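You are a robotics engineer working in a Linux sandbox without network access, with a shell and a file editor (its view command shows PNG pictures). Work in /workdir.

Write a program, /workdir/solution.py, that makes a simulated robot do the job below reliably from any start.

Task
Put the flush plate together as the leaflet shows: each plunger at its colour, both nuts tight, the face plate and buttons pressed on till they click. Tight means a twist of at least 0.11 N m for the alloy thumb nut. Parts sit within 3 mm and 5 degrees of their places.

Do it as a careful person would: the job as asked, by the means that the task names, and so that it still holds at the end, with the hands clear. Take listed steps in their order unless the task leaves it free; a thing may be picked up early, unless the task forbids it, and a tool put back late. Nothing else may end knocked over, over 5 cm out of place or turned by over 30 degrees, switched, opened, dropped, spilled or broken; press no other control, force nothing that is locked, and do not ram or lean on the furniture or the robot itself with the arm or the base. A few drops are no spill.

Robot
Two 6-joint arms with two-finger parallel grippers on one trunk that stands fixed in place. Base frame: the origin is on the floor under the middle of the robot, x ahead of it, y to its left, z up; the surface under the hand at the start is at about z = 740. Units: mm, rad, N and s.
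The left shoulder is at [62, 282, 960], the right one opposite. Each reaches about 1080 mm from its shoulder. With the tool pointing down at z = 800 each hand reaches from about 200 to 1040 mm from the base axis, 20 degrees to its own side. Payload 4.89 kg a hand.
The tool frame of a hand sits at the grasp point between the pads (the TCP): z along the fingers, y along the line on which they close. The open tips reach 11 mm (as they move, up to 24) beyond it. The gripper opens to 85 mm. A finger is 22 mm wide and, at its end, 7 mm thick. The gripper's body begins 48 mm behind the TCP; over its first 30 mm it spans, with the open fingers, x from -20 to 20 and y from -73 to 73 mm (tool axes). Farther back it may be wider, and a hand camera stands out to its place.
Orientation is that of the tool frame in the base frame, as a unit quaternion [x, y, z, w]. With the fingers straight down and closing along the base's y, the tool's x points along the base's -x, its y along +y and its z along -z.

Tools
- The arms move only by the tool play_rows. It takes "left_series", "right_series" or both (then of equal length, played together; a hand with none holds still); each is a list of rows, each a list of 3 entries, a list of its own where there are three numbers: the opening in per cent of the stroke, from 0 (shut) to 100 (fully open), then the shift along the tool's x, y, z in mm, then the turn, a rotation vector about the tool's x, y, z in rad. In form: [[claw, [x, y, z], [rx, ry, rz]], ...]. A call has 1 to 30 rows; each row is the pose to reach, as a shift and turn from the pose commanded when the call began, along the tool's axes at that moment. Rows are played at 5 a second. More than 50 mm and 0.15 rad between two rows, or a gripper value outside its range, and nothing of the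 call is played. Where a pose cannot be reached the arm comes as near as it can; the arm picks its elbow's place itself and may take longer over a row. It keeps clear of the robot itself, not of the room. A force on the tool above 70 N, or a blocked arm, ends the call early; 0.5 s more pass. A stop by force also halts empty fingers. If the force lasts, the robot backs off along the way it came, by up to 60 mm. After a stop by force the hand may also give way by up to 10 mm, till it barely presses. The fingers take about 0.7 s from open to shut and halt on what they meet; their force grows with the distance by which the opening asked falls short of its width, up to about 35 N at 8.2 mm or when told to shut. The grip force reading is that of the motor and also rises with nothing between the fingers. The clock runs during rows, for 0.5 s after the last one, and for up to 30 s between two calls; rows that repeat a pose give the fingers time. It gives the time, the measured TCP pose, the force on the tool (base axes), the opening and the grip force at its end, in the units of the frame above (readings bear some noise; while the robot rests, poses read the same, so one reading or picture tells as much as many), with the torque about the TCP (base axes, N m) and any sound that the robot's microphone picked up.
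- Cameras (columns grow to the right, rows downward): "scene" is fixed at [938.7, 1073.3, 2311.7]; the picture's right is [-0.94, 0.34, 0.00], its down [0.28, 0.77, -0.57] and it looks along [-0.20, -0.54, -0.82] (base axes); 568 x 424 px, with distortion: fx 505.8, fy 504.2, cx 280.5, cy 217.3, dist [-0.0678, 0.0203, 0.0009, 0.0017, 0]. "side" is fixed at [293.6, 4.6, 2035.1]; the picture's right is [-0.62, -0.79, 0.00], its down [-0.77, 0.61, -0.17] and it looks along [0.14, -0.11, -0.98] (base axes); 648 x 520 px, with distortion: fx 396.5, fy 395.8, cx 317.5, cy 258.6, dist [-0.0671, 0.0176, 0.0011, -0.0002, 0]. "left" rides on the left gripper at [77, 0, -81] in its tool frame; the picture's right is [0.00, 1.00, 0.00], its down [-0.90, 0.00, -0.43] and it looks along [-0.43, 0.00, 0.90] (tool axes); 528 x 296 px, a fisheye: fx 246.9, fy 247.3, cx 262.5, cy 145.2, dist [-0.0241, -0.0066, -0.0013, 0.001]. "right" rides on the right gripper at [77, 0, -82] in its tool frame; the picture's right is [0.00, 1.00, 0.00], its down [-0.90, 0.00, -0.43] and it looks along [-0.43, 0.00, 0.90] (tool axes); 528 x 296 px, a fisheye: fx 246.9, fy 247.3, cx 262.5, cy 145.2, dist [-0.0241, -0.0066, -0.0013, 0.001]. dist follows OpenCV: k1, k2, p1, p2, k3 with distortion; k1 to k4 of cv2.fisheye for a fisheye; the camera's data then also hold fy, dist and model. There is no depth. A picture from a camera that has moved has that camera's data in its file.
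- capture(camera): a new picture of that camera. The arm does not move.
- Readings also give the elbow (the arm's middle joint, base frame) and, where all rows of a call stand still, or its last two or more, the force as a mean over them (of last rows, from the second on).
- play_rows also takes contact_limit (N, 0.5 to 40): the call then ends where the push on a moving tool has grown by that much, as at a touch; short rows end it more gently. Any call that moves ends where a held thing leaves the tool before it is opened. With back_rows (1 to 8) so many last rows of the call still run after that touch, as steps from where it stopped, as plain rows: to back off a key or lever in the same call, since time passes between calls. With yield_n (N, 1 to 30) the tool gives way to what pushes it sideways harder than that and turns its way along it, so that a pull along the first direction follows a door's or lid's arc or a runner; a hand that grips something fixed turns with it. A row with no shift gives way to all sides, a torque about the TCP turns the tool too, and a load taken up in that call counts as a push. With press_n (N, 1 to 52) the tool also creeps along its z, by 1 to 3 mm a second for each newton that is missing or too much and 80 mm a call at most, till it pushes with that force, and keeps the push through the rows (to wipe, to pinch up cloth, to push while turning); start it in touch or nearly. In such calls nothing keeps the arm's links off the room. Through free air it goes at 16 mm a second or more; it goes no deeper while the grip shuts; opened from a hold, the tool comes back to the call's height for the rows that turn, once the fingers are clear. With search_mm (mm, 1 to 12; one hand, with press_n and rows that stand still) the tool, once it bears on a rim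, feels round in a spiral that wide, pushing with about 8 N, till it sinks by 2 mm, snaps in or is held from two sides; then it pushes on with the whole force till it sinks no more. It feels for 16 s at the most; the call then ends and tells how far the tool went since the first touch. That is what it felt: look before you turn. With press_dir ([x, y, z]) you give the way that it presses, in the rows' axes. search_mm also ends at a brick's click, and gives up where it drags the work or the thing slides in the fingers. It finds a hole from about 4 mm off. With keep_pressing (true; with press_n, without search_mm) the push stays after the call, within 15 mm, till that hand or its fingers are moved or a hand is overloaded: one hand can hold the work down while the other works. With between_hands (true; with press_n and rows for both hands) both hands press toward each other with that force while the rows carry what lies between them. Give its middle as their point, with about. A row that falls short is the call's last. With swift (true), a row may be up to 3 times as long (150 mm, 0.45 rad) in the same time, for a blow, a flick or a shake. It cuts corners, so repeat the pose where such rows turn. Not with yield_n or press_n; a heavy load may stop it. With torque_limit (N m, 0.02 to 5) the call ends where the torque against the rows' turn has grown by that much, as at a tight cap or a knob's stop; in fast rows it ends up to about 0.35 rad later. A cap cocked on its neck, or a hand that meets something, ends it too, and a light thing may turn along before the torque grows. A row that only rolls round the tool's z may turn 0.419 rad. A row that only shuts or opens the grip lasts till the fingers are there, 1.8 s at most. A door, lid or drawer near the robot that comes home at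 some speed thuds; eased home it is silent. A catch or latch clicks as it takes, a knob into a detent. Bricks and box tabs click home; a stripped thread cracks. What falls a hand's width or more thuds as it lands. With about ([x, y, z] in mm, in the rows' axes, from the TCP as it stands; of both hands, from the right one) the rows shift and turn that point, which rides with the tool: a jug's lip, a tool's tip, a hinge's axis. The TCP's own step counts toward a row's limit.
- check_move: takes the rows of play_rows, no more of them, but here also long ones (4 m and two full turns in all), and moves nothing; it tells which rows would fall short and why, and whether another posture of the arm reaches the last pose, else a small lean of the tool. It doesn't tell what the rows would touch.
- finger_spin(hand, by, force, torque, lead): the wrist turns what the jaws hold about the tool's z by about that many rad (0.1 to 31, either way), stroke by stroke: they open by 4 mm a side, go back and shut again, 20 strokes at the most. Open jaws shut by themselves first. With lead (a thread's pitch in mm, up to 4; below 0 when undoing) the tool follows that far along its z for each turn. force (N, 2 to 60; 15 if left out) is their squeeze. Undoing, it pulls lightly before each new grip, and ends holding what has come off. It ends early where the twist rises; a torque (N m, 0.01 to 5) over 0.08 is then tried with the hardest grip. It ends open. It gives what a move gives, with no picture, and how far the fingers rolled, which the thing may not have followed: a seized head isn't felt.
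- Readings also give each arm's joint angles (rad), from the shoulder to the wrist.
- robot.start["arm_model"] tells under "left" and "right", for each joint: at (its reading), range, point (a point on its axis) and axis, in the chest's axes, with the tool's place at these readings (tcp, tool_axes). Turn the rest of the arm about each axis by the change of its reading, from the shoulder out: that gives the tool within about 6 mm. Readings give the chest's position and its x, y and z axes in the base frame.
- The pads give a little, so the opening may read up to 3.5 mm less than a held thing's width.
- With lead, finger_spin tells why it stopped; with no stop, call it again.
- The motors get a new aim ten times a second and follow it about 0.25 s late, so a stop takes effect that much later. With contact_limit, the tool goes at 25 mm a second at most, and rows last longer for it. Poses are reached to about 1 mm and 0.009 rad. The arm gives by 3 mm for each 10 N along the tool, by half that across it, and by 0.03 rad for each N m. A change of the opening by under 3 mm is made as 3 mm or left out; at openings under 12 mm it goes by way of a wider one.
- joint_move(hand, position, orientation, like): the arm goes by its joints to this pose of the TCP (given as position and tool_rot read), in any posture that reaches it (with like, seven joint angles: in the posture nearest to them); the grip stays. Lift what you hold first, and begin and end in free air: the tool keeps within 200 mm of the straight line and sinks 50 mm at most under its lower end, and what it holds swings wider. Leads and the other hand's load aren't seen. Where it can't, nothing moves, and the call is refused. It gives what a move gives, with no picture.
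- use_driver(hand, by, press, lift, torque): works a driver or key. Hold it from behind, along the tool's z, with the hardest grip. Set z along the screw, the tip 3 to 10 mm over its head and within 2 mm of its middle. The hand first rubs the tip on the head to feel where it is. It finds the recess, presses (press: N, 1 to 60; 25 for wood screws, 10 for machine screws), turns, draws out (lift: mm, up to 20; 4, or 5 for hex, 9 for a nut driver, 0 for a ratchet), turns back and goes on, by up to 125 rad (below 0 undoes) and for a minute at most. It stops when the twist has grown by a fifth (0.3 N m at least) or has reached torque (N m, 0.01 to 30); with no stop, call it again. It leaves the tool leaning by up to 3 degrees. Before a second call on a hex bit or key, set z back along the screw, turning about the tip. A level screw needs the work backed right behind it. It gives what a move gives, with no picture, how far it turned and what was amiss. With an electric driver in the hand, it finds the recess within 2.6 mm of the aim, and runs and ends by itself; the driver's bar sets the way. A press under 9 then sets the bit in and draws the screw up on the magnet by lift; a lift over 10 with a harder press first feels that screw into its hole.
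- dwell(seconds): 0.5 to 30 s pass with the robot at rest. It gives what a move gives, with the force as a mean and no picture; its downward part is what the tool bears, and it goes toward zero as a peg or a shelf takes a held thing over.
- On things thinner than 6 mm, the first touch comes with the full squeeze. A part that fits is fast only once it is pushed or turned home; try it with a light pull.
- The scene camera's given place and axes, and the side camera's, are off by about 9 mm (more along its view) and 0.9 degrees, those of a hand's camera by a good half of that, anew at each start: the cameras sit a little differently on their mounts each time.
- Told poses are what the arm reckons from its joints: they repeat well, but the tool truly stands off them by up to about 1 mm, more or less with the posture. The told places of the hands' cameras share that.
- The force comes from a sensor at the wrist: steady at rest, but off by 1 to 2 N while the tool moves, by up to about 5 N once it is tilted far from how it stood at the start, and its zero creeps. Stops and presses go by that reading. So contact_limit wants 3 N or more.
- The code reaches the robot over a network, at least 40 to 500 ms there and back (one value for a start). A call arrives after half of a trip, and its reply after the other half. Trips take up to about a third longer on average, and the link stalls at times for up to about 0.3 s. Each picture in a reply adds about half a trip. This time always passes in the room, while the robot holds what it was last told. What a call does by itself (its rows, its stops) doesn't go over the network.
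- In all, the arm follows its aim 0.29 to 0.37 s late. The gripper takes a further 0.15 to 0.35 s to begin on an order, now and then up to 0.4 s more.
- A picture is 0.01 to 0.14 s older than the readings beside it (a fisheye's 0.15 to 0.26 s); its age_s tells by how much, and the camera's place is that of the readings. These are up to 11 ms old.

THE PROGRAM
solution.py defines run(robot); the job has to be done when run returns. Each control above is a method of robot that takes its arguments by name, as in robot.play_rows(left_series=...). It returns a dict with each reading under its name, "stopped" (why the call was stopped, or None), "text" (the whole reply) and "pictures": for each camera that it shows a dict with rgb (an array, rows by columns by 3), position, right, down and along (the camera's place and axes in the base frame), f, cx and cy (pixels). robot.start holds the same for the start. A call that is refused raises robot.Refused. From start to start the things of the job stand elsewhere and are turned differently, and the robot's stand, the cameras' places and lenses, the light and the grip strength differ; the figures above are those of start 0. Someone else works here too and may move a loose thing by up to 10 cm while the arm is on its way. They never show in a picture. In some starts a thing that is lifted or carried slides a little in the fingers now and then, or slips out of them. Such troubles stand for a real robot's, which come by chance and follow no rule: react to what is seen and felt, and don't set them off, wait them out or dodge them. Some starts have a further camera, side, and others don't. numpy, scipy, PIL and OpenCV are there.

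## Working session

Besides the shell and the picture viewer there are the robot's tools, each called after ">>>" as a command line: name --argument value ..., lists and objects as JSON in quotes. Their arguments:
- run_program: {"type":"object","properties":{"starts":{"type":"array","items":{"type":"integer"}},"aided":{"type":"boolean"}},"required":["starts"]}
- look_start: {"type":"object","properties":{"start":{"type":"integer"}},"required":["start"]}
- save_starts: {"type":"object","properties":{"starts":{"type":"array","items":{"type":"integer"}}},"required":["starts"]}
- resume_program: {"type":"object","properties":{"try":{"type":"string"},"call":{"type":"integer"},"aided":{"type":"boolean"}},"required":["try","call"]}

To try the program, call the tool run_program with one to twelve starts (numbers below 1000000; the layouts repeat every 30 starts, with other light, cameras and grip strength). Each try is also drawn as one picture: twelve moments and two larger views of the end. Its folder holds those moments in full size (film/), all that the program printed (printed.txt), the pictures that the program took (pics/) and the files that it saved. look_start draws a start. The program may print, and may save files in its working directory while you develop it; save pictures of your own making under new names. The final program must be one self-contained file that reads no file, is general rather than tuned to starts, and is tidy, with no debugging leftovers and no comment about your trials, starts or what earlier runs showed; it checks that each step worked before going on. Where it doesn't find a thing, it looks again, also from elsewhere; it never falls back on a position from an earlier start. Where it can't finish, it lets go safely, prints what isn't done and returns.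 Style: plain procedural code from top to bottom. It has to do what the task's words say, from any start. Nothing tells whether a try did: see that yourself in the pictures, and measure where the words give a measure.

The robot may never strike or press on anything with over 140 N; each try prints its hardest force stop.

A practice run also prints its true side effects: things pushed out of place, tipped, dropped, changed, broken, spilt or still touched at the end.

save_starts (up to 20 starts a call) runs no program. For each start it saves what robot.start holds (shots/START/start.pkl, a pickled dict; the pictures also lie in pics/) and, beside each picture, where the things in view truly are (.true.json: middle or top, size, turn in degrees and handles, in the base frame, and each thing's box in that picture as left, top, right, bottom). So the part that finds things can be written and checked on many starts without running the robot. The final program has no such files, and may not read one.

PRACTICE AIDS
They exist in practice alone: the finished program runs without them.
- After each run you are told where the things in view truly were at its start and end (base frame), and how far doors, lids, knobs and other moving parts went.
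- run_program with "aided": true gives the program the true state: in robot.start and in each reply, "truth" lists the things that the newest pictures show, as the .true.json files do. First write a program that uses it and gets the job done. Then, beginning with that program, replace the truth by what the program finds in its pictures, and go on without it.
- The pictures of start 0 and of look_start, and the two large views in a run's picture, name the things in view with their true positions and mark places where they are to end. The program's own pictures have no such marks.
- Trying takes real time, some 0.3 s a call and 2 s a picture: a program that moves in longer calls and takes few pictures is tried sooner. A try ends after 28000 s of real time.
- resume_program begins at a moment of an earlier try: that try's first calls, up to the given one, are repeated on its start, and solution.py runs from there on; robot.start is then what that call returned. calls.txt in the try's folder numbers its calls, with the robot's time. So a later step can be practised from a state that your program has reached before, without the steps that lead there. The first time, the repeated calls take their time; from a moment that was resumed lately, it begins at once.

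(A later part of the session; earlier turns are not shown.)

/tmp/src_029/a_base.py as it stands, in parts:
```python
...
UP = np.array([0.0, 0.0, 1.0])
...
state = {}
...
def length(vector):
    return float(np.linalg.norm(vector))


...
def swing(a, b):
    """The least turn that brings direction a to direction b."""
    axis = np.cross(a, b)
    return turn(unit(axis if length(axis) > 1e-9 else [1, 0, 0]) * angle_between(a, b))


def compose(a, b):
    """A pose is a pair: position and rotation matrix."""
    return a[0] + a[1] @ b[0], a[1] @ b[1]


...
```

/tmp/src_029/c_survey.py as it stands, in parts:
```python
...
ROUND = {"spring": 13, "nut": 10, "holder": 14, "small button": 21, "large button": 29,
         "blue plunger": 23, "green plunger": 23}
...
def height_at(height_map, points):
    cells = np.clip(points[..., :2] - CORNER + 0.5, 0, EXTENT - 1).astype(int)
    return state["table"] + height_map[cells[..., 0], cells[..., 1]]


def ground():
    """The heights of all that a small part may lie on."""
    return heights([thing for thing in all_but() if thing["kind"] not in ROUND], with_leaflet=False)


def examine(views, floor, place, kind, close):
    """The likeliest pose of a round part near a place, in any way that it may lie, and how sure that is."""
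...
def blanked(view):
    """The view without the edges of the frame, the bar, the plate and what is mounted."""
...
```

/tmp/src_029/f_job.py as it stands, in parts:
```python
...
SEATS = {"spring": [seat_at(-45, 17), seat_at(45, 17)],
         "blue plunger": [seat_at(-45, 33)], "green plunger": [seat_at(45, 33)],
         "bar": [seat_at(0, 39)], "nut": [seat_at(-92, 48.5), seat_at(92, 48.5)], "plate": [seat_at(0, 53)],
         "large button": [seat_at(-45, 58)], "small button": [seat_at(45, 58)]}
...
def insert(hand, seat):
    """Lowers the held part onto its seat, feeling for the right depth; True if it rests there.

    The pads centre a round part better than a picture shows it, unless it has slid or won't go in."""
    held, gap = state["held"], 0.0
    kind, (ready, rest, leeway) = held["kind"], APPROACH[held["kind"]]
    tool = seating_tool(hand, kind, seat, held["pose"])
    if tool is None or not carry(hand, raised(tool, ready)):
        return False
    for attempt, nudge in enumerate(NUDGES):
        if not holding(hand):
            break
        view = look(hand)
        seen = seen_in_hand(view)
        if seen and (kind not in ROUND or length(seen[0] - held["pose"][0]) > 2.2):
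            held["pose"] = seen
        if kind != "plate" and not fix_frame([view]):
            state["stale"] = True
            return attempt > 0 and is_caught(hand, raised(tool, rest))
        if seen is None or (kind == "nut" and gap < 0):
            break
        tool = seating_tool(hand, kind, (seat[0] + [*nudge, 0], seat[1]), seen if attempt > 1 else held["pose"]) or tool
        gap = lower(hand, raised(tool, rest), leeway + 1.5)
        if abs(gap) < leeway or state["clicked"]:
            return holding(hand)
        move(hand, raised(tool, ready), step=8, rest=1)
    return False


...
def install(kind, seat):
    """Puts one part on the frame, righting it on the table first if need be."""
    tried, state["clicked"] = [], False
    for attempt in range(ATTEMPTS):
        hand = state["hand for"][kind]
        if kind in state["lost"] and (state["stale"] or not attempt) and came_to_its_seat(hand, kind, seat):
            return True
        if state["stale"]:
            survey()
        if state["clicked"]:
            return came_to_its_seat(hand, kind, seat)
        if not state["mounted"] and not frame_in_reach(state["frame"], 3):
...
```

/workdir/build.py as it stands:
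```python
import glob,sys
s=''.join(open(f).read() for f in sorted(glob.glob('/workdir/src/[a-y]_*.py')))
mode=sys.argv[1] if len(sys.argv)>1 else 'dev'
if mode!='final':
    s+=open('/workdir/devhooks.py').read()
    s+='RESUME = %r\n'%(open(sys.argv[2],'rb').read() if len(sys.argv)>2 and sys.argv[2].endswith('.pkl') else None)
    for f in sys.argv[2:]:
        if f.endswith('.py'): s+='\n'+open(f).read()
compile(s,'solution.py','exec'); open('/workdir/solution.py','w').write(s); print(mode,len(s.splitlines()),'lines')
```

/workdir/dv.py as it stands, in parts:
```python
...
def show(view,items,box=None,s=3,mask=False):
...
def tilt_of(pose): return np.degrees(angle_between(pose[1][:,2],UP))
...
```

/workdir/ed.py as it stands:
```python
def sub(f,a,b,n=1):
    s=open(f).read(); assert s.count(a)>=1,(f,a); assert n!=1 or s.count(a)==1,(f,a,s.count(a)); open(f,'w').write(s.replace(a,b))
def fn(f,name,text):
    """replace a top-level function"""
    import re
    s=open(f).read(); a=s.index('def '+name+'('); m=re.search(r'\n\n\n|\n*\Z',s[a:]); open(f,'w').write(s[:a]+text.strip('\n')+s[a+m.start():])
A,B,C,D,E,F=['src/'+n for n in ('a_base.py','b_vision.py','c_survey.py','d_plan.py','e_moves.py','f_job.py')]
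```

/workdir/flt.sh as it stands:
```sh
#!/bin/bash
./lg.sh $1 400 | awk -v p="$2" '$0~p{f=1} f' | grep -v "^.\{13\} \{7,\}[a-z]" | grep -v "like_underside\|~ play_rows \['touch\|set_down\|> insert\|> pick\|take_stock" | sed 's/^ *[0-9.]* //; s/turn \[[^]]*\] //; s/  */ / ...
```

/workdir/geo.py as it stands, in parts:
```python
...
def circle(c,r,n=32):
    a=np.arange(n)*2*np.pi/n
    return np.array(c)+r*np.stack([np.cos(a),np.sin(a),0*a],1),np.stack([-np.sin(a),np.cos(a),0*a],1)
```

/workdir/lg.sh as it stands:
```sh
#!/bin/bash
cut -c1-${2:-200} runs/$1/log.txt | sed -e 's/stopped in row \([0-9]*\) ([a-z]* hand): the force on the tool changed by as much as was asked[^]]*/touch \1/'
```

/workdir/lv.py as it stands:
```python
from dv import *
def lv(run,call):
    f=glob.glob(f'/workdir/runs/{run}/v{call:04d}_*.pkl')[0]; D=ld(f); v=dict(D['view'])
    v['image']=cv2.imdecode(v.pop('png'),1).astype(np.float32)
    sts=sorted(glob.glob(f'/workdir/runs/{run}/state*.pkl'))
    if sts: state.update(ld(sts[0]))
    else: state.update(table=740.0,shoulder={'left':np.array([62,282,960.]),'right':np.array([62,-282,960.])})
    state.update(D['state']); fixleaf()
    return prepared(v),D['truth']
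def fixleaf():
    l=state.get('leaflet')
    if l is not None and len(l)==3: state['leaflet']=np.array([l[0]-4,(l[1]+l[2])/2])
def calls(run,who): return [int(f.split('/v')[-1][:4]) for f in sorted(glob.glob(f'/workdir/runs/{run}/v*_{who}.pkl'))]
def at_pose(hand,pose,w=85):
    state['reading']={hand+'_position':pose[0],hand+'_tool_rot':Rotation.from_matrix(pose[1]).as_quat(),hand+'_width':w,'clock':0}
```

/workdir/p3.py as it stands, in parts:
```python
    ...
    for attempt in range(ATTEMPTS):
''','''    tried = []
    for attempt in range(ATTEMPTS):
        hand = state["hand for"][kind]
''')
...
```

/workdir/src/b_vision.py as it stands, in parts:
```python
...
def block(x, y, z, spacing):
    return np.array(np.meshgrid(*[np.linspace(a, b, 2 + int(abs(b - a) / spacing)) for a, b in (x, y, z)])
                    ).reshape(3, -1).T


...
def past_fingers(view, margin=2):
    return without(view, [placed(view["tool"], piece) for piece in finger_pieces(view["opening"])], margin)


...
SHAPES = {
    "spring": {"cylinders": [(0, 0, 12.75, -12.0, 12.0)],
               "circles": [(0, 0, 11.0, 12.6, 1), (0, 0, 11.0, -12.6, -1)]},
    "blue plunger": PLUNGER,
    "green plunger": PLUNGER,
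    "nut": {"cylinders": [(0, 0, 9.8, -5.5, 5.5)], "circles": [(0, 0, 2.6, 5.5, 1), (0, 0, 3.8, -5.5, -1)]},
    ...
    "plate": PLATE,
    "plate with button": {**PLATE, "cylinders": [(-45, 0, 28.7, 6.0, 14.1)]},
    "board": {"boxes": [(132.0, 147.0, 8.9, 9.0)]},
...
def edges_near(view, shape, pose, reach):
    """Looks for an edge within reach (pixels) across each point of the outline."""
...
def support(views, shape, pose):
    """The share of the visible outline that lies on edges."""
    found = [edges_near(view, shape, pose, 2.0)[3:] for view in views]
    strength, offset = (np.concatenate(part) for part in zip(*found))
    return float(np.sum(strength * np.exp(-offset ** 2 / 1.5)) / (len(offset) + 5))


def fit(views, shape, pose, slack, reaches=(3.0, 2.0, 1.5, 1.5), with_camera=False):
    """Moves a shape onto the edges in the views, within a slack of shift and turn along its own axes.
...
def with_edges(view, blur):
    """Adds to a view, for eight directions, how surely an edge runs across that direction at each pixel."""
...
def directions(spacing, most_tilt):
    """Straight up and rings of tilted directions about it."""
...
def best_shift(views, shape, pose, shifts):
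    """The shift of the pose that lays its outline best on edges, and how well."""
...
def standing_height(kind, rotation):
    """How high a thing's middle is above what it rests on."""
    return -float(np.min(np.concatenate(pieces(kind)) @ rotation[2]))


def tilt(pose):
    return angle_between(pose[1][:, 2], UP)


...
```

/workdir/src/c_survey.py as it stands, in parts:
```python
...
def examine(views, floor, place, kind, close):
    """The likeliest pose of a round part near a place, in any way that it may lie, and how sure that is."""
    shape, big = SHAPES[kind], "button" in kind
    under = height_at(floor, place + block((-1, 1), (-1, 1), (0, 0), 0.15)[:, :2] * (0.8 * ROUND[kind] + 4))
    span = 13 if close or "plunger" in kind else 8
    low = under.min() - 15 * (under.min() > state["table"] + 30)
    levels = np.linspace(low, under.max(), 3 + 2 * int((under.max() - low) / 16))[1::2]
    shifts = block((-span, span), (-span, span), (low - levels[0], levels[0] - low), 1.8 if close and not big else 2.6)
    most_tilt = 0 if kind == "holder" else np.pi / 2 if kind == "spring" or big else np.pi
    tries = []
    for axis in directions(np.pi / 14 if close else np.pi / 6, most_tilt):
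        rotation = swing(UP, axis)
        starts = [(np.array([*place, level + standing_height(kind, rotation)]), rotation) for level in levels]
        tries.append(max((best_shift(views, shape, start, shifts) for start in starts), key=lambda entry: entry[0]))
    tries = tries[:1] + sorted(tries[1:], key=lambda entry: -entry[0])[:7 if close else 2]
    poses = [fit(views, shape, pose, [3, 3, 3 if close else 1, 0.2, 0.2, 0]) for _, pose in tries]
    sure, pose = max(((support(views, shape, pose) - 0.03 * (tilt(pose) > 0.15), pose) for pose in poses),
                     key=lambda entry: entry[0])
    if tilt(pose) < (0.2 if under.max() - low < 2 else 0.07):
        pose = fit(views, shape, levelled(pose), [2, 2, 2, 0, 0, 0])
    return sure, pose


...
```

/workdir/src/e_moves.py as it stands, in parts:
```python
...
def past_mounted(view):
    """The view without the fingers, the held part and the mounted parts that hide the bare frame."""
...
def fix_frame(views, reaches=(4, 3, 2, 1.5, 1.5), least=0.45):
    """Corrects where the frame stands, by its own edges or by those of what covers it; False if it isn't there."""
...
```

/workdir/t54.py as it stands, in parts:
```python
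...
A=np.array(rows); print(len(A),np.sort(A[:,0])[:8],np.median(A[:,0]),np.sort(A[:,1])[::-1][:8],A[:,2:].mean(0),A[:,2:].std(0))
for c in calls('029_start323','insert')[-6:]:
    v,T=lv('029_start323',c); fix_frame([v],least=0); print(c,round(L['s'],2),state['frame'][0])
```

```bash
cd /workdir && cat > t52.py <<'E'
from lv import *
ims=[]
for run,c in (('029_start323',301),('029_start322',calls('029_start322','insert')[-1])):
    v,T=lv(run,c); v=past_mounted(v)
    pose=compose(state['frame'],SEATS['plate'][0])
    im=show(v,[],s=2,mask=False); S=SHAPES['plate with button']
    p=fit([v],S,pose,[3,3,0,0,0,0.03],(4,3,2,1.5,1.5))
    pts,pl,n,st,off=edges_near(v,S,p,2.0)
    sc=st*np.exp(-off**2/1.5)
    for q,s in zip(pl-off[:,None]*n,sc):
        q=(q+0.5)*2-0.5; cv2.circle(im,(int(q[0]*16),int(q[1]*16)),24,(int(255*s),0,int(255*(1-s))),-1,cv2.LINE_AA,4)
    print(c,len(sc),sc.mean(),np.mean(st),np.mean(off))
    ims.append(im)
cv2.imwrite('v/a.png',np.vstack(ims[:2]))
E
python3 t52.py
```

```text
301 126 0.4848398269494105 0.676172 -0.6622477304292029
281 212 0.7052576922864635 0.8764195 -0.13370264684814379
```

View /workdir/v/a.png

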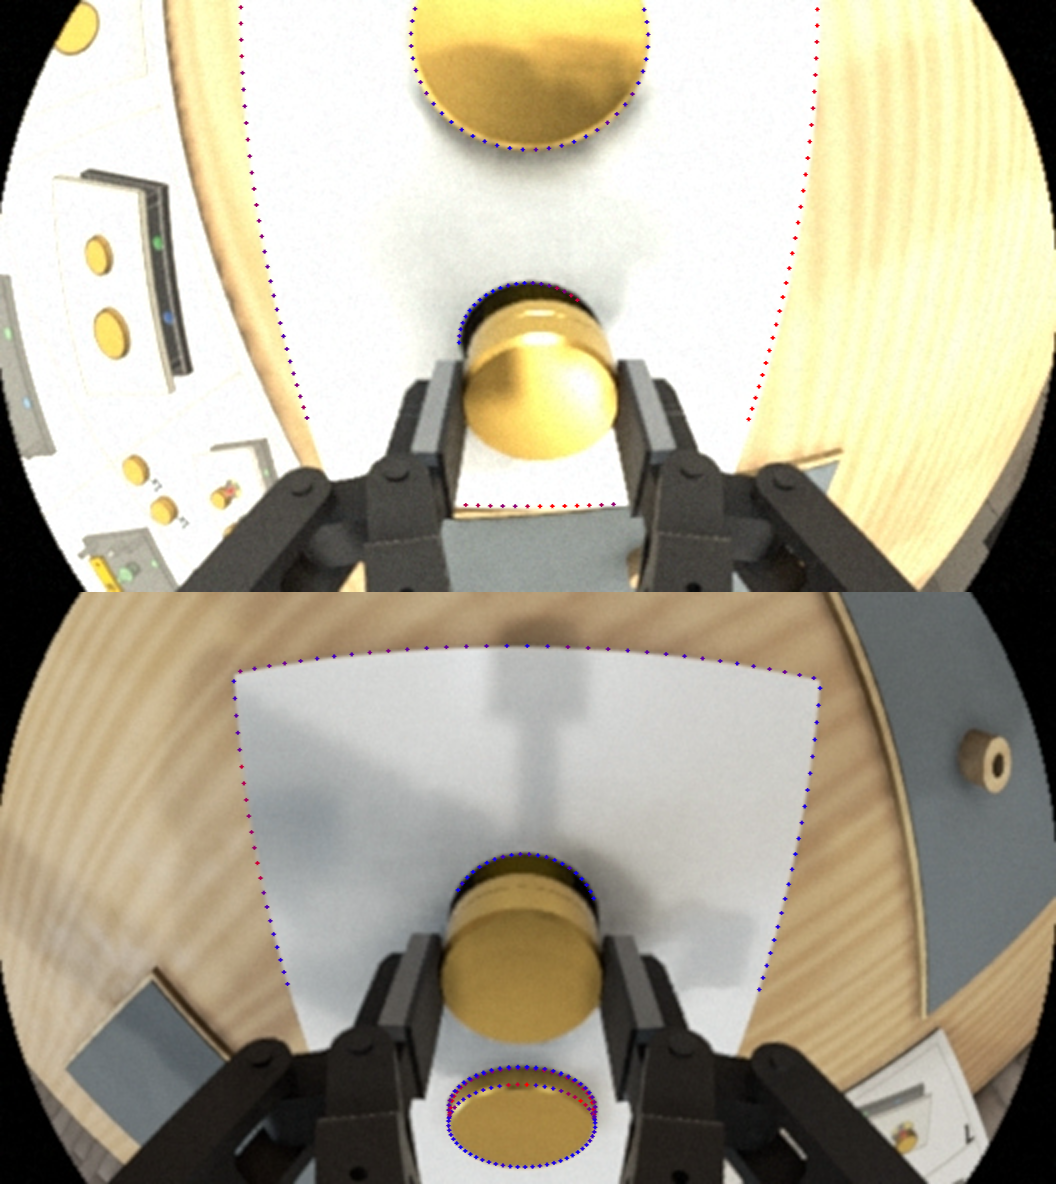

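```bash
cd /workdir && python3 - <<'E'
from ed import *
sub(F,'''        if kind != "plate" and not fix_frame([view]):
            state["stale"] = True
''','''        if kind != "plate" and not fix_frame([view], least=max(0.45 - 0.1 * state["alarms"], 0.25)):
            state.update(stale=True, alarms=state["alarms"] + 1)
''')
sub(F,'''    The pads centre a round part better than a picture shows it, unless it has slid or won't go in."""''',
'''    The pads centre a round part better than a picture shows it, unless it has slid or won't go in.
    A frame that was missed and has been found anew need not show as clearly: glare washes its edges out."""''')
sub(F,'''    tried, state["clicked"] = [], False
''','''    tried = []
    state.update(clicked=False, alarms=0)
''')
E
sed -n '121,140p' runs/029_start320/log.txt | sed 's/  */ /g' | cut -c1-190; ./flt.sh 029_start319 "install \\\\('nut" 1 45 150 | grep -v "lower\|fix_frame\|seen_in\|finger_spin"
```

```text
 309.2 c163 < pick True w 19.2 support 0.73 shift [-0.14, -0.23, 0.01] turn [-0.0, 0.0, -0.0] 
 309.2 c163 > insert 
 312.5 c165 < seen_in_hand True support 0.67 shift [1.49, 0.04, 0.73] turn [0.0, -0.56, -0.0] v0165_insert.pkl 
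 312.5 c165 < fix_frame True support 0.70 shift [0.03, 0.06, 0.0] turn [0.0, 0.0, -0.03] [706.3 109.2 740. ] tilt 0.0 yaw -11.6 
 315.8 c166 < lower gap -3.1 off [0.31, 0.29] turn [-0.01, 0.03, -0.1] F [-0.1, 1.1, 2.6] w 19.2 
 317.4 c168 < seen_in_hand True support 0.69 shift [1.71, 0.01, 0.61] turn [0.0, 0.81, 0.0] v0168_insert.pkl 
 317.4 c168 < fix_frame False support 0.33 shift [-2.07, 0.42, 0.0] turn [0.0, 0.0, -0.1] [706.3 109.2 740. ] tilt 0.0 yaw -11.6 
 317.4 c168 > is_caught None
 317.4 c169 ~ play_rows ['stopped in row 9 (left hand): the force on the tool changed by as much as was asked; the commanded pose now li'] {'contact_limit': 4.0}
 320.4 c169 < lower gap 0.1 off [0.41, -0.61] turn [0.1, 0.02, -0.1] F [0.1, -0.2, 0.4] w 19.2 
 320.4 c170 < fix_frame False support 0.33 shift [-2.06, -0.05, 0.0] turn [0.0, 0.0, -0.22] [706.3 109.2 740. ] tilt 0.0 yaw -11.6 
 320.4 c170 < is_caught False 
 320.4 c170 < insert False 
 320.4 c170 > set_down None
 323.5 c172 ~ play_rows ['stopped in row 17 (left hand): the force on the tool changed by as much as was asked; the commanded pose now l'] {'contact_limit': 3.0}
 327.7 c172 < lower gap -2.4 off [0.2, -0.35] turn [0.02, 0.02, -0.11] F [0.5, 0.6, 0.2] w 19.2 
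 330.8 c174 < set_down 
 330.8 c174 > survey None
 355.6 c191 < fix_frame True support 0.56 shift [-5.04, -0.03, 0.0] turn [0.0, 0.0, 0.02] [701.3 110.2 740. ] tilt 0.0 yaw -11.6 
 355.6 c191 board [765.7 403. 740. ] tilt 0.0 yaw 90.1 {} 
c144 > install ('nut', array([-92. , 0. , 48.5]))
c150 < inspect nut [551.6 263.8 754.5] tilt 0.0 yaw -0.0 {'spring': 0.18, 'nut': 0.8, 'holder': 0.18} 
c150 < best_plan 1 price 0.01 lean -0 end -0 width 19.6 take 35 direct True 
c155 < pick True w 19.9 support 0.69 shift [0.07, 0.1, 0.05] 
c158 < insert True 
c158 > tighten 
c175 < tighten True 
c175 < install True 
c175 > install ('nut', array([92. , 0. , 48.5]))
c181 < inspect spring [531.9 481.5 765.1] tilt 80.9 yaw 1.2 {'spring': 0.26, 'nut': 0.39, 'holder': 0.24} cpu 8
c188 < inspect spring [ 571.3 -593.8 755.2] tilt 78.9 yaw 1.0 {'spring': 0.23, 'nut': 0.32, 'holder': 0.17} cpu 6
c188 > survey None
c207 > comb_table None
c207 < comb_table ["holder [645.3 411.4 759.4] tilt 0.0 yaw 0.0 {'spring': 0.53, 'nut': 0.48, 'holder': 0.68} ", "holder [639.8 261.5 758.9] tilt 0.0 
c214 < inspect spring [533.2 482.6 765.9] tilt 76.0 yaw -2.5 {'spring': 0.29, 'nut': 0.41, 'holder': 0.24} 
c222 < inspect spring [ 829.5 -611.9 756.3] tilt 64.7 yaw -1.6 {'spring': 0.21, 'nut': 0.24, 'holder': 0.2} cpu 7
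c228 < inspect spring [ 706.3 -594. 755.4] tilt 81.2 yaw 0.2 {'spring': 0.21, 'nut': 0.29, 'holder': 0.12} 
c228 > survey None
c246 > comb_table None
c246 < comb_table ["holder [644.7 411.1 759.9] tilt 0.0 yaw -0.0 {'spring': 0.54, 'nut': 0.52, 'holder': 0.74} ", "holder [639. 261.5 758.6] tilt 0.0 
c253 < inspect nut [525.5 485.6 748.9] tilt 89.0 yaw 2.1 {'spring': 0.28, 'nut': 0.54, 'holder': 0.25} 
c253 < best_plan 1 price 3.19 lean -5 end 55 width 19.6 take 35 direct None 
c259 < pick True w 19.9 support 0.63 shift [0.02, -0.18, -0.07] 
c270 < inspect nut [462.4 485.9 745.2] tilt 0.0 yaw 0.1 {'spring': 0.17, 'nut': 0.75, 'holder': 0.19} 
c270 < best_plan 1 price 0.01 lean -0 end -0 width 19.6 take 35 direct True 
c275 < pick True w 19.6 support 0.61 shift [-0.18, -0.12, 0.01] 
```

```bash
cd /workdir && cat > t55.py <<'E'
from lv import *
run='029_start319'
cs=calls(run,'close_views'); ims=[]
for last in (181,214,253):
    g=[c for c in cs if c<=last][-3:]
    V=[lv(run,c)[0] for c in g]
    near=[t for t in state['things'] if length(t['pose'][0][:2]-[526,486])<30]
    print([(t['kind'],t['pose'][0],t['likeness']) for t in near])
    V=[with_edges(blanked(past_fingers(v)),1.2) for v in V]
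    for b in state['things']:
        if b['kind']=='board': b['pose']=fit(V,SHAPES['board'],b['pose'],[1,1,0,0,0,0.005])
    s,p=examine(V,ground(),near[0]['pose'][0][:2],'nut',True); print(last,s,p[0],tilt_of(p),p[1][:,2])
    ims.append(np.hstack([show(v,[(SHAPES['nut'],p)],40,4) for v in V]))
cv2.imwrite('v/a.png',np.vstack(ims))
E
python3 t55.py
```

```text
[('nut', array([523.63, 486.  , 750.53]), {'spring': 0.4059732441518544, 'nut': 0.6344929667244125, 'holder': 0.3442410866053215})]
181 0.4109273564958158 [526.61 485.04 744.5 ] 8.259915164774025 [ 0.   -0.14  0.99]
[('nut', array([523.46, 486.24, 748.48]), {'spring': 0.4246054045784424, 'nut': 0.6372775631530141, 'holder': 0.26285878808918195})]
214 0.4212627383380124 [525.15 485.63 745.4 ] 12.85500051368468 [-0.13 -0.18  0.97]
[('spring', array([533.24, 482.59, 765.95]), {'spring': 0.2809000806230235, 'nut': 0.4, 'holder': 0.22753981104858853}), ('nut', array([523.04, 486.17, 750.18]), {'nut': 0.6353188626242351})]
253 0.5329581162572176 [525.48 485.58 748.92] 89.20721055519446 [-0.04  1.    0.01]
```

View /workdir/v/a.png

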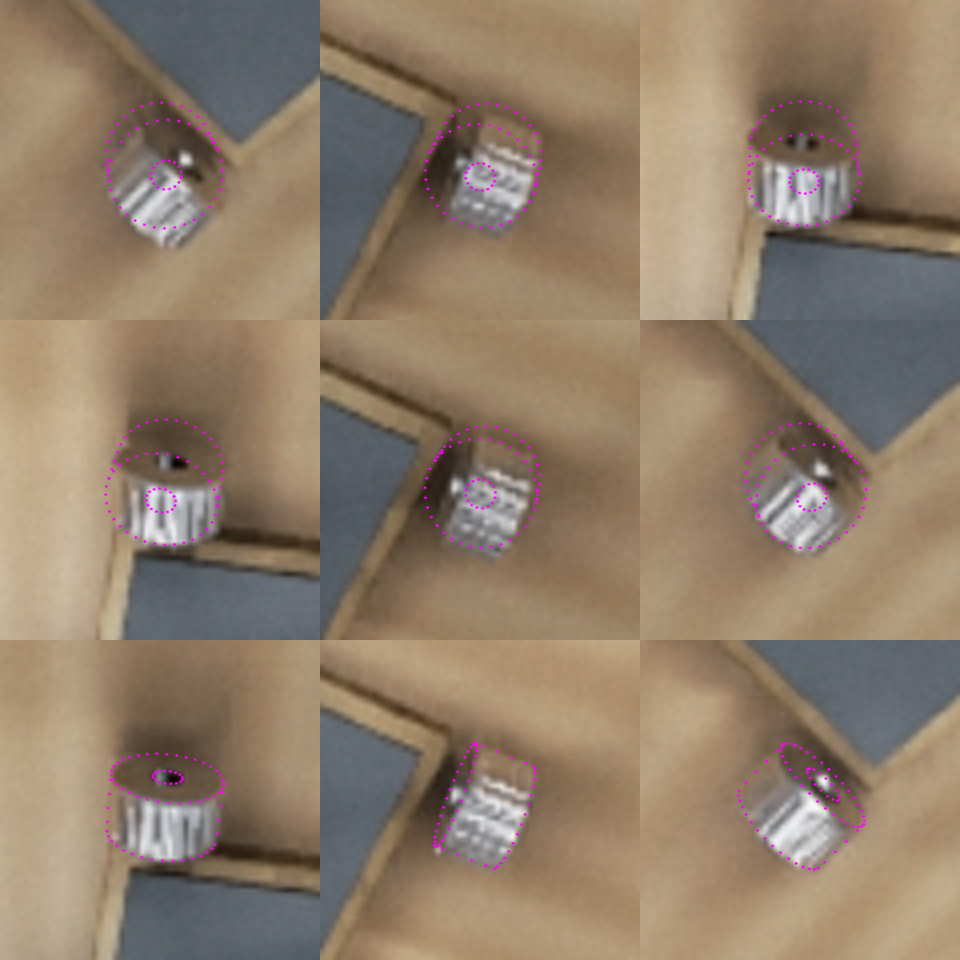

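```bash
cd /workdir && cat > t56.py <<'E'
from lv import *
import re
def examine2(views, floor, place, kind):
    shape, big, close = SHAPES[kind], "button" in kind, True
    under = height_at(floor, place + block((-1, 1), (-1, 1), (0, 0), 0.15)[:, :2] * (0.8 * ROUND[kind] + 4))
    span = 13
    low = under.min() - 15 * (under.min() > state["table"] + 30)
    levels = np.linspace(low, under.max(), 3 + 2 * int((under.max() - low) / 16))[1::2]
    shifts = block((-span, span), (-span, span), (low - levels[0], levels[0] - low), 1.8 if close and not big else 2.6)
    most_tilt = 0 if kind == "holder" else np.pi / 2 if kind == "spring" or big else np.pi
    tries = []
    for axis in directions(np.pi / 14, most_tilt):
        rotation = swing(UP, axis)
        starts = [(np.array([*place, level + standing_height(kind, rotation)]), rotation) for level in levels]
        tries.append(max((best_shift(views, shape, start, shifts) for start in starts), key=lambda entry: entry[0]))
    rest=[p for _,p in sorted(tries[1:], key=lambda entry: -entry[0])]
    def score(p):
        p=fit(views, shape, p, [3, 3, 3, 0.2, 0.2, 0]); return support(views, shape, p) - 0.03 * (tilt(p) > 0.15), p
    old=[tries[0][1]]+rest[:7]; new=[]
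    for p in rest[7:]:
        if len(new)<8 and all(abs(p[1][:,2]@q[1][:,2])<0.93 for q in old+new): new.append(p)
    so=max(map(score,old),key=lambda e:e[0]); sn=max(map(score,new),key=lambda e:e[0]); sm=max(map(score,rest[7:24]),key=lambda e:e[0])
    return so,sn,sm
runs=sorted(glob.glob('runs/02[7-9]_start*'))[int(sys.argv[1])::2]
t0=time.time()
for r in runs[::-1]:
    run=r.split('/')[1]; cs=calls(run,'close_views')
    for line in open(r+'/log.txt'):
        m=re.search(r'c(\d+) +< inspect (nut|spring|holder|blue plunger|green plunger) \[ *([-\d.]+) +([-\d.]+) +([-\d.]+) *\] tilt ([\d.]+).*?(\{.*\})',line)
        if not m or time.time()-t0>520: continue
        lk=eval(m[7])
        if float(m[6])<1 and max(lk.values())>0.55: continue
        g=[c for c in cs if c<=int(m[1])][-3:]
        V=[lv(run,c)[0] for c in g]
        V=[with_edges(blanked(past_fingers(v)),1.2) for v in V]
        th=min([t for t in state['things'] if t['kind'] in ROUND],key=lambda t:length(t['pose'][0][:2]-[float(m[3]),float(m[4])]))
        kind=max(lk,key=lk.get); kind='nut' if kind=='holder' else kind
        so,sn,sm=examine2(V,ground(),th['pose'][0][:2],kind)
        print(run,m[1],kind,'%.2f %.2f %.2f'%(so[0],sn[0],sm[0]),'tilt %.0f %.0f %.0f'%tuple(tilt_of(s[1]) for s in (so,sn,sm)),flush=True)
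E
(python3 t56.py 0 > o1.txt 2>&1 &) ; python3 t56.py 1 > o2.txt 2>&1; sleep 8; cat o1.txt o2.txt | wc -l; cat o1.txt o2.txt | awk '{n=NF; o=$(n-6); a=$(n-5); b=$(n-4); if (a>o+0.025||b>o+0.025) print}'
```

```text
119
028_start286 385 nut 0.41 0.38 0.48 tilt 92 48 92
029_start319 181 nut 0.41 0.40 0.52 tilt 8 138 90
029_start319 214 nut 0.42 0.40 0.53 tilt 13 89 90
029_start319 222 nut 0.25 0.29 0.25 tilt 76 91 62
```

```bash
cd /workdir && python3 - <<'E'
from ed import *
sub(C,"[:7 if close else 2]","[:24 if close else 2]")
E
./flt.sh 029_start318 "install \\\\('spring" 1 50 150 | grep "inspect\|install\|survey\|comb_table \[" | head -24; echo; ./flt.sh 029_start315 "install \\\\('plate" 1 40 150 | grep -v "fix_frame True" | head -34
```

```text
c43 > install ('spring', array([-45., 0., 17.]))
c50 < inspect spring [ 769.2 -301. 768.1] tilt 90.9 yaw -4.5 {'spring': 0.23, 'nut': 0.3, 'holder': 0.15} cpu 10
c50 > survey None
c68 < comb_table ["holder [703.7 386.1 759.3] tilt 0.0 yaw 0.0 {'spring': 0.58, 'nut': 0.48, 'holder': 0.82} ", "holder [701.3 536.3 759.4] tilt 0.0 y
c75 < inspect spring [551.1 368.1 753.1] tilt 90.9 yaw -86.1 {'spring': 0.55, 'nut': 0.61, 'holder': 0.43} 
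c90 < inspect spring [492.9 349.5 752.9] tilt 0.0 yaw -0.0 {'spring': 0.65, 'nut': 0.56, 'holder': 0.48} 
c101 < install True cpu 50
c101 > install ('spring', array([45., 0., 17.]))
c108 < inspect spring [ 860.9 -606.9 754.6] tilt 90.0 yaw 0.2 {'spring': 0.15, 'nut': 0.16, 'holder': 0.12} cpu 6
c108 > survey None
c127 < comb_table ["holder [703.8 385.9 759.4] tilt 0.0 yaw -0.0 {'spring': 0.58, 'nut': 0.51, 'holder': 0.8} ", "nut [592.8 587.6 755.2] tilt 5.5 yaw
c134 < inspect holder [702. 536.5 759.2] tilt 0.0 yaw 0.0 {'spring': 0.39, 'nut': 0.37, 'holder': 0.77} 
c140 < inspect spring [401.2 334.4 753.1] tilt 0.0 yaw -0.0 {'spring': 0.64, 'nut': 0.55, 'holder': 0.5} 
c151 < install True cpu 58
c151 > install ('blue plunger', array([-45., 0., 33.]))
c157 < inspect blue plunger [668. 526.1 771.8] tilt 0.0 yaw 0.0 {'blue plunger': 0.63} 
c168 < install True 
c168 > install ('green plunger', array([45., 0., 33.]))

c363 > install ('plate', array([ 0., 0., 53.]))
c370 < inspect plate [ 778.5 -278.3 754.7] tilt 0.0 yaw -89.4 {'plate': 0.77} 
c375 < best_plan 1 price 0.16 lean -0 end -0 width 37.6 take 60 direct True 
c378 < lower gap -0.4 off [0.01, 0.55] F [0.7, 0.7, 0.2] w 60.4 
c380 < lose plate 
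c381 < pick False w 46.0 support 0.81 shift [-0.13, -0.11, 0.18] 
c381 > came_to_its_seat 
c384 < lower gap -6.2 off [0.37, -0.03] F [-0.1, 0.3, -0.2] w 0.0 
c385 < came_to_its_seat False 
c385 > survey None
c409 < inspect plate [ 778. -275.5 754.9] tilt 0.0 yaw -89.4 {'plate': 0.76} 
c414 < best_plan None 
c414 > make_room 
c414 < push_plan (np.float64(0.0), array([ 0.1, -9. , 0. ]), '[ 776.5 -139.5 774.7] tilt 180.0 yaw 90.6', array([ 0.1, -12. , 0. ])) 
c416 < lower gap -2.1 off [0.44, 0.2] F [0.4, -0.4, 0.1] w 0.0 
c418 < make_room True 
c424 < inspect plate [ 778.2 -284.3 754.7] tilt 0.0 yaw -89.2 {'plate': 0.76} 
c429 < best_plan 1 price 0.16 lean -0 end -0 width 37.6 take 60 direct True 
c432 < lower gap -0.8 off [0.61, -0.33] F [0.3, 0.5, -0.3] w 60.4 
c434 < pick True w 37.6 support 0.81 shift [-0.06, -0.29, 0.01] 
c436 < seen_in_hand True support 0.72 shift [-0.05, -0.21, 0.24] v0436_insert.pkl 
c437 < lower gap -0.8 off [0.35, 0.23] F [0.0, 0.0, -0.7] w 37.6 
c437 < insert True 
c439 > press_home 
c442 ~ play_rows ['heard: snap', 'touch 16] {'contact_limit': 30}
c442 < lower gap 0.0 off [-0.24, 0.32] F [-0.5, -0.6, 3.2] w 0.0 
c443 < press_home True 
c443 < install True cpu 23
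c443 > install ('large button', array([-45., 0., 58.]))
c449 < inspect large button [ 582.7 -226.3 758.4] tilt 0.0 yaw -0.0 {'large button': 0.55, 'small button': 0.22} 
c449 < best_plan 1 price 0.28 lean -0 end -0 width 58.0 take 74 direct True 
c453 < lower gap -0.5 off [-0.29, 0.29] F [0.8, 0.3, -0.2] w 74.0 
c455 < pick True w 58.0 support 0.55 shift [0.45, 0.23, 0.25] 
c457 < seen_in_hand True support 0.67 shift [-0.2, 0.08, 0.12] v0457_insert.pkl 
```

```bash
cd /workdir && python3 build.py dev && rm -rf /tmp/src_030 && cp -r src /tmp/src_030
```

```text
dev 1876 lines
```

>>> run_program --starts '[324,325,326,327,328,329,330,331,332,333,334,335]'

```text
start 324: the program ran to its end; ended at 120 s after 56 calls; force stops 0; side effects: fp full spring is still touched; picture: runs/030_start324/film.png
truly, at the start (base frame, mm): mounting frame middle [786.0, 43.0, 767.0], turned 51.0 degrees; retaining bar middle [964.0, 397.0, 753.0], turned -64.0 degrees; return spring middle [735.0, 392.0, 762.0], turned -145.0 degrees; blue plunger middle [777.0, 493.0, 772.0], turned 16.0 degrees; return spring middle [634.0, 366.0, 753.0], turned 71.0 degrees; green plunger middle [802.0, 358.0, 772.0], turned 134.0 degrees; face plate middle [848.0, -332.0, 755.0], turned -93.0 degrees; alloy thumb nut middle [670.0, 462.0, 750.0], turned -65.0 degrees; large flush button middle [667.0, -204.0, 757.0], turned -159.0 degrees; alloy thumb nut middle [632.0, 235.0, 745.0], turned 65.0 degrees; small flush button middle [697.0, -341.0, 759.0], turned 9.0 degrees; flush plate fittings board middle [818.0, -301.0, 744.0], turned -94.0 degrees; flush plate parts board middle [829.0, 382.0, 755.0], turned -90.0 degrees
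truly, at the end (base frame, mm): mounting frame middle [786.0, 43.0, 767.0], turned 51.0 degrees; retaining bar middle [964.0, 397.0, 753.0], turned -64.0 degrees; return spring middle [757.0, 8.0, 785.0], turned -110.0 degrees; blue plunger middle [777.0, 493.0, 772.0], turned 16.0 degrees; return spring middle [634.0, 366.0, 753.0], turned 71.0 degrees; green plunger middle [802.0, 358.0, 772.0], turned 134.0 degrees; face plate middle [848.0, -332.0, 755.0], turned -93.0 degrees; alloy thumb nut middle [670.0, 462.0, 750.0], turned -65.0 degrees; large flush button middle [667.0, -204.0, 757.0], turned -159.0 degrees; alloy thumb nut middle [632.0, 235.0, 745.0], turned 65.0 degrees; small flush button middle [697.0, -341.0, 759.0], turned 9.0 degrees; flush plate fittings board middle [818.0, -301.0, 744.0], turned -94.0 degrees; flush plate leaflet middle [1101.0, 21.0, 873.0], turned -90.0 degrees; flush plate parts board middle [829.0, 382.0, 755.0], turned -90.0 degrees
Traceback (most recent call last):
  File "solution.py", line 1788, in g
    try: r = f(*a, **k)
             ~^^^^^^^^^
  File "solution.py", line 1670, in install
    elif not insert(hand, seat):
             ~~~~~~^^^^^^^^^^^^
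  File "solution.py", line 1788, in g
    try: r = f(*a, **k)
             ~^^^^^^^^^
  File "solution.py", line 1485, in insert
    if kind != "plate" and not fix_frame([view], least=max(0.45 - 0.1 * state["alarms"], 0.25)):
                               ~~~~~~~~~^^^^^^^^^^^^^^^^^^^^^^^^^^^^^^^^^^^^^^^^^^^^^^^^^^^^^^^
  File "solution.py", line 1795, in g
    m = after(r, *a, **k)
TypeError: <lambda>() got an unexpected keyword argument 'least'

Traceback (most recent call last):
  File "solution.py", line 1872, in run
    _run(Spy(robot))
    ~~~~^^^^^^^^^^^^
  File "solution.py", line 1742, in run
    while steps and install(*steps[0]):
                    ~~~~~~~^^^^^^^^^^^
  File "solution.py", line 1788, in g
    try: r = f(*a, **k)
             ~^^^^^^^^^
  File "solution.py", line 1670, in install
    elif not insert(hand, seat):
             ~~~~~~^^^^^^^^^^^^
  File "solution.py", line 1788, in g
    try: r = f(*a, **k)
             ~^^^^^^^^^
  File "solution.py", line 1485, in insert
    if kind != "plate" and not fix_frame([view], least=max(0.45 - 0.1 * state["alarms"], 0.25)):
                               ~~~~~~~~~^^^^^^^^^^^^^^^^^^^^^^^^^^^^^^^^^^^^^^^^^^^^^^^^^^^^^^^
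  File "solution.py", line 1795, in g
    m = after(r, *a, **k)
TypeError: <lambda>() got an unexpected keyword argument 'least'

clock 119.2 calls 56 pictures 25 mounted 0

start 325: the program ran to its end; ended at 119 s after 56 calls; force stops 0; side effects: fp full spring is still touched; picture: runs/030_start325/film.png
truly, at the start (base frame, mm): mounting frame middle [740.0, -49.0, 767.0], turned 172.0 degrees; retaining bar middle [752.0, 308.0, 753.0], turned 8.0 degrees; return spring middle [475.0, 198.0, 753.0], turned -110.0 degrees; blue plunger middle [659.0, 427.0, 772.0], turned 58.0 degrees; return spring middle [615.0, 350.0, 762.0], turned -96.0 degrees; green plunger middle [675.0, 232.0, 772.0], turned 77.0 degrees; face plate middle [752.0, -342.0, 755.0], turned 89.0 degrees; alloy thumb nut middle [536.0, 393.0, 745.0], turned -133.0 degrees; large flush button middle [565.0, -250.0, 757.0], turned -11.0 degrees; alloy thumb nut middle [619.0, 162.0, 751.0], turned 17.0 degrees; small flush button middle [462.0, -404.0, 750.0], turned 24.0 degrees; flush plate parts board middle [718.0, 303.0, 755.0], turned -90.0 degrees; flush plate fittings board middle [710.0, -359.0, 744.0], turned -98.0 degrees
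truly, at the end (base frame, mm): mounting frame middle [740.0, -49.0, 767.0], turned 172.0 degrees; retaining bar middle [752.0, 308.0, 753.0], turned 8.0 degrees; return spring middle [785.0, -55.0, 786.0], turned -103.0 degrees; blue plunger middle [659.0, 427.0, 772.0], turned 58.0 degrees; return spring middle [615.0, 350.0, 762.0], turned -96.0 degrees; green plunger middle [675.0, 232.0, 772.0], turned 77.0 degrees; face plate middle [752.0, -342.0, 755.0], turned 89.0 degrees; alloy thumb nut middle [536.0, 393.0, 745.0], turned -133.0 degrees; large flush button middle [565.0, -250.0, 757.0], turned -11.0 degrees; alloy thumb nut middle [619.0, 162.0, 751.0], turned 17.0 degrees; small flush button middle [462.0, -404.0, 750.0], turned 24.0 degrees; flush plate leaflet middle [993.0, -10.0, 873.0], turned -90.0 degrees; flush plate fittings board middle [710.0, -359.0, 744.0], turned -98.0 degrees; flush plate parts board middle [718.0, 303.0, 755.0], turned -90.0 degrees
Traceback (most recent call last):
  File "solution.py", line 1788, in g
    try: r = f(*a, **k)
             ~^^^^^^^^^
  File "solution.py", line 1670, in install
    elif not insert(hand, seat):
             ~~~~~~^^^^^^^^^^^^
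  File "solution.py", line 1788, in g
    try: r = f(*a, **k)
             ~^^^^^^^^^
  File "solution.py", line 1485, in insert
    if kind != "plate" and not fix_frame([view], least=max(0.45 - 0.1 * state["alarms"], 0.25)):
                               ~~~~~~~~~^^^^^^^^^^^^^^^^^^^^^^^^^^^^^^^^^^^^^^^^^^^^^^^^^^^^^^^
  File "solution.py", line 1795, in g
    m = after(r, *a, **k)
TypeError: <lambda>() got an unexpected keyword argument 'least'

Traceback (most recent call last):
  File "solution.py", line 1872, in run
    _run(Spy(robot))
    ~~~~^^^^^^^^^^^^
  File "solution.py", line 1742, in run
    while steps and install(*steps[0]):
                    ~~~~~~~^^^^^^^^^^^
  File "solution.py", line 1788, in g
    try: r = f(*a, **k)
             ~^^^^^^^^^
  File "solution.py", line 1670, in install
    elif not insert(hand, seat):
             ~~~~~~^^^^^^^^^^^^
  File "solution.py", line 1788, in g
    try: r = f(*a, **k)
             ~^^^^^^^^^
  File "solution.py", line 1485, in insert
    if kind != "plate" and not fix_frame([view], least=max(0.45 - 0.1 * state["alarms"], 0.25)):
                               ~~~~~~~~~^^^^^^^^^^^^^^^^^^^^^^^^^^^^^^^^^^^^^^^^^^^^^^^^^^^^^^^
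  File "solution.py", line 1795, in g
    m = after(r, *a, **k)
TypeError: <lambda>() got an unexpected keyword argument 'least'

clock 119.0 calls 56 pictures 25 mounted 0

start 326: the program ran to its end; ended at 122 s after 62 calls; force stops 0; side effects: fp full spring is still touched; picture: runs/030_start326/film.png
truly, at the start (base frame, mm): mounting frame middle [708.0, 127.0, 767.0], turned 79.0 degrees; retaining bar middle [887.0, 503.0, 753.0], turned 2.0 degrees; return spring middle [533.0, 400.0, 753.0], turned -81.0 degrees; blue plunger middle [755.0, 552.0, 772.0], turned 86.0 degrees; return spring middle [645.0, 292.0, 753.0], turned 175.0 degrees; green plunger middle [709.0, 395.0, 772.0], turned -70.0 degrees; face plate middle [861.0, -295.0, 754.0], turned 154.0 degrees; alloy thumb nut middle [624.0, 526.0, 754.0], turned -1.0 degrees; large flush button middle [646.0, -159.0, 759.0], turned 79.0 degrees; alloy thumb nut middle [568.0, 346.0, 745.0], turned 10.0 degrees; small flush button middle [671.0, -326.0, 758.0], turned 120.0 degrees; flush plate fittings board middle [762.0, -198.0, 744.0], turned -98.0 degrees; flush plate parts board middle [768.0, 453.0, 755.0], turned -90.0 degrees
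truly, at the end (base frame, mm): mounting frame middle [708.0, 127.0, 767.0], turned 79.0 degrees; retaining bar middle [887.0, 503.0, 753.0], turned 2.0 degrees; return spring middle [698.0, 82.0, 784.0], turned 162.0 degrees; blue plunger middle [755.0, 552.0, 772.0], turned 86.0 degrees; return spring middle [645.0, 292.0, 753.0], turned 175.0 degrees; green plunger middle [709.0, 395.0, 772.0], turned -70.0 degrees; face plate middle [861.0, -295.0, 754.0], turned 154.0 degrees; alloy thumb nut middle [624.0, 526.0, 754.0], turned -1.0 degrees; large flush button middle [646.0, -159.0, 759.0], turned 79.0 degrees; alloy thumb nut middle [568.0, 346.0, 745.0], turned 10.0 degrees; small flush button middle [671.0, -326.0, 758.0], turned 120.0 degrees; flush plate fittings board middle [762.0, -198.0, 744.0], turned -98.0 degrees; flush plate leaflet middle [1043.0, 140.0, 873.0], turned -90.0 degrees; flush plate parts board middle [768.0, 453.0, 755.0], turned -90.0 degrees
Traceback (most recent call last):
  File "solution.py", line 1788, in g
    try: r = f(*a, **k)
             ~^^^^^^^^^
  File "solution.py", line 1670, in install
    elif not insert(hand, seat):
             ~~~~~~^^^^^^^^^^^^
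  File "solution.py", line 1788, in g
    try: r = f(*a, **k)
             ~^^^^^^^^^
  File "solution.py", line 1485, in insert
    if kind != "plate" and not fix_frame([view], least=max(0.45 - 0.1 * state["alarms"], 0.25)):
                               ~~~~~~~~~^^^^^^^^^^^^^^^^^^^^^^^^^^^^^^^^^^^^^^^^^^^^^^^^^^^^^^^
  File "solution.py", line 1795, in g
    m = after(r, *a, **k)
TypeError: <lambda>() got an unexpected keyword argument 'least'

Traceback (most recent call last):
  File "solution.py", line 1872, in run
    _run(Spy(robot))
    ~~~~^^^^^^^^^^^^
  File "solution.py", line 1742, in run
    while steps and install(*steps[0]):
                    ~~~~~~~^^^^^^^^^^^
  File "solution.py", line 1788, in g
    try: r = f(*a, **k)
             ~^^^^^^^^^
  File "solution.py", line 1670, in install
    elif not insert(hand, seat):
             ~~~~~~^^^^^^^^^^^^
  File "solution.py", line 1788, in g
    try: r = f(*a, **k)
             ~^^^^^^^^^
  File "solution.py", line 1485, in insert
    if kind != "plate" and not fix_frame([view], least=max(0.45 - 0.1 * state["alarms"], 0.25)):
                               ~~~~~~~~~^^^^^^^^^^^^^^^^^^^^^^^^^^^^^^^^^^^^^^^^^^^^^^^^^^^^^^^
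  File "solution.py", line 1795, in g
    m = after(r, *a, **k)
TypeError: <lambda>() got an unexpected keyword argument 'least'

clock 121.8 calls 62 pictures 28 mounted 0

start 327: the program ran to its end; ended at 97 s after 56 calls; force stops 0; side effects: fp half spring is still touched; picture: runs/030_start327/film.png
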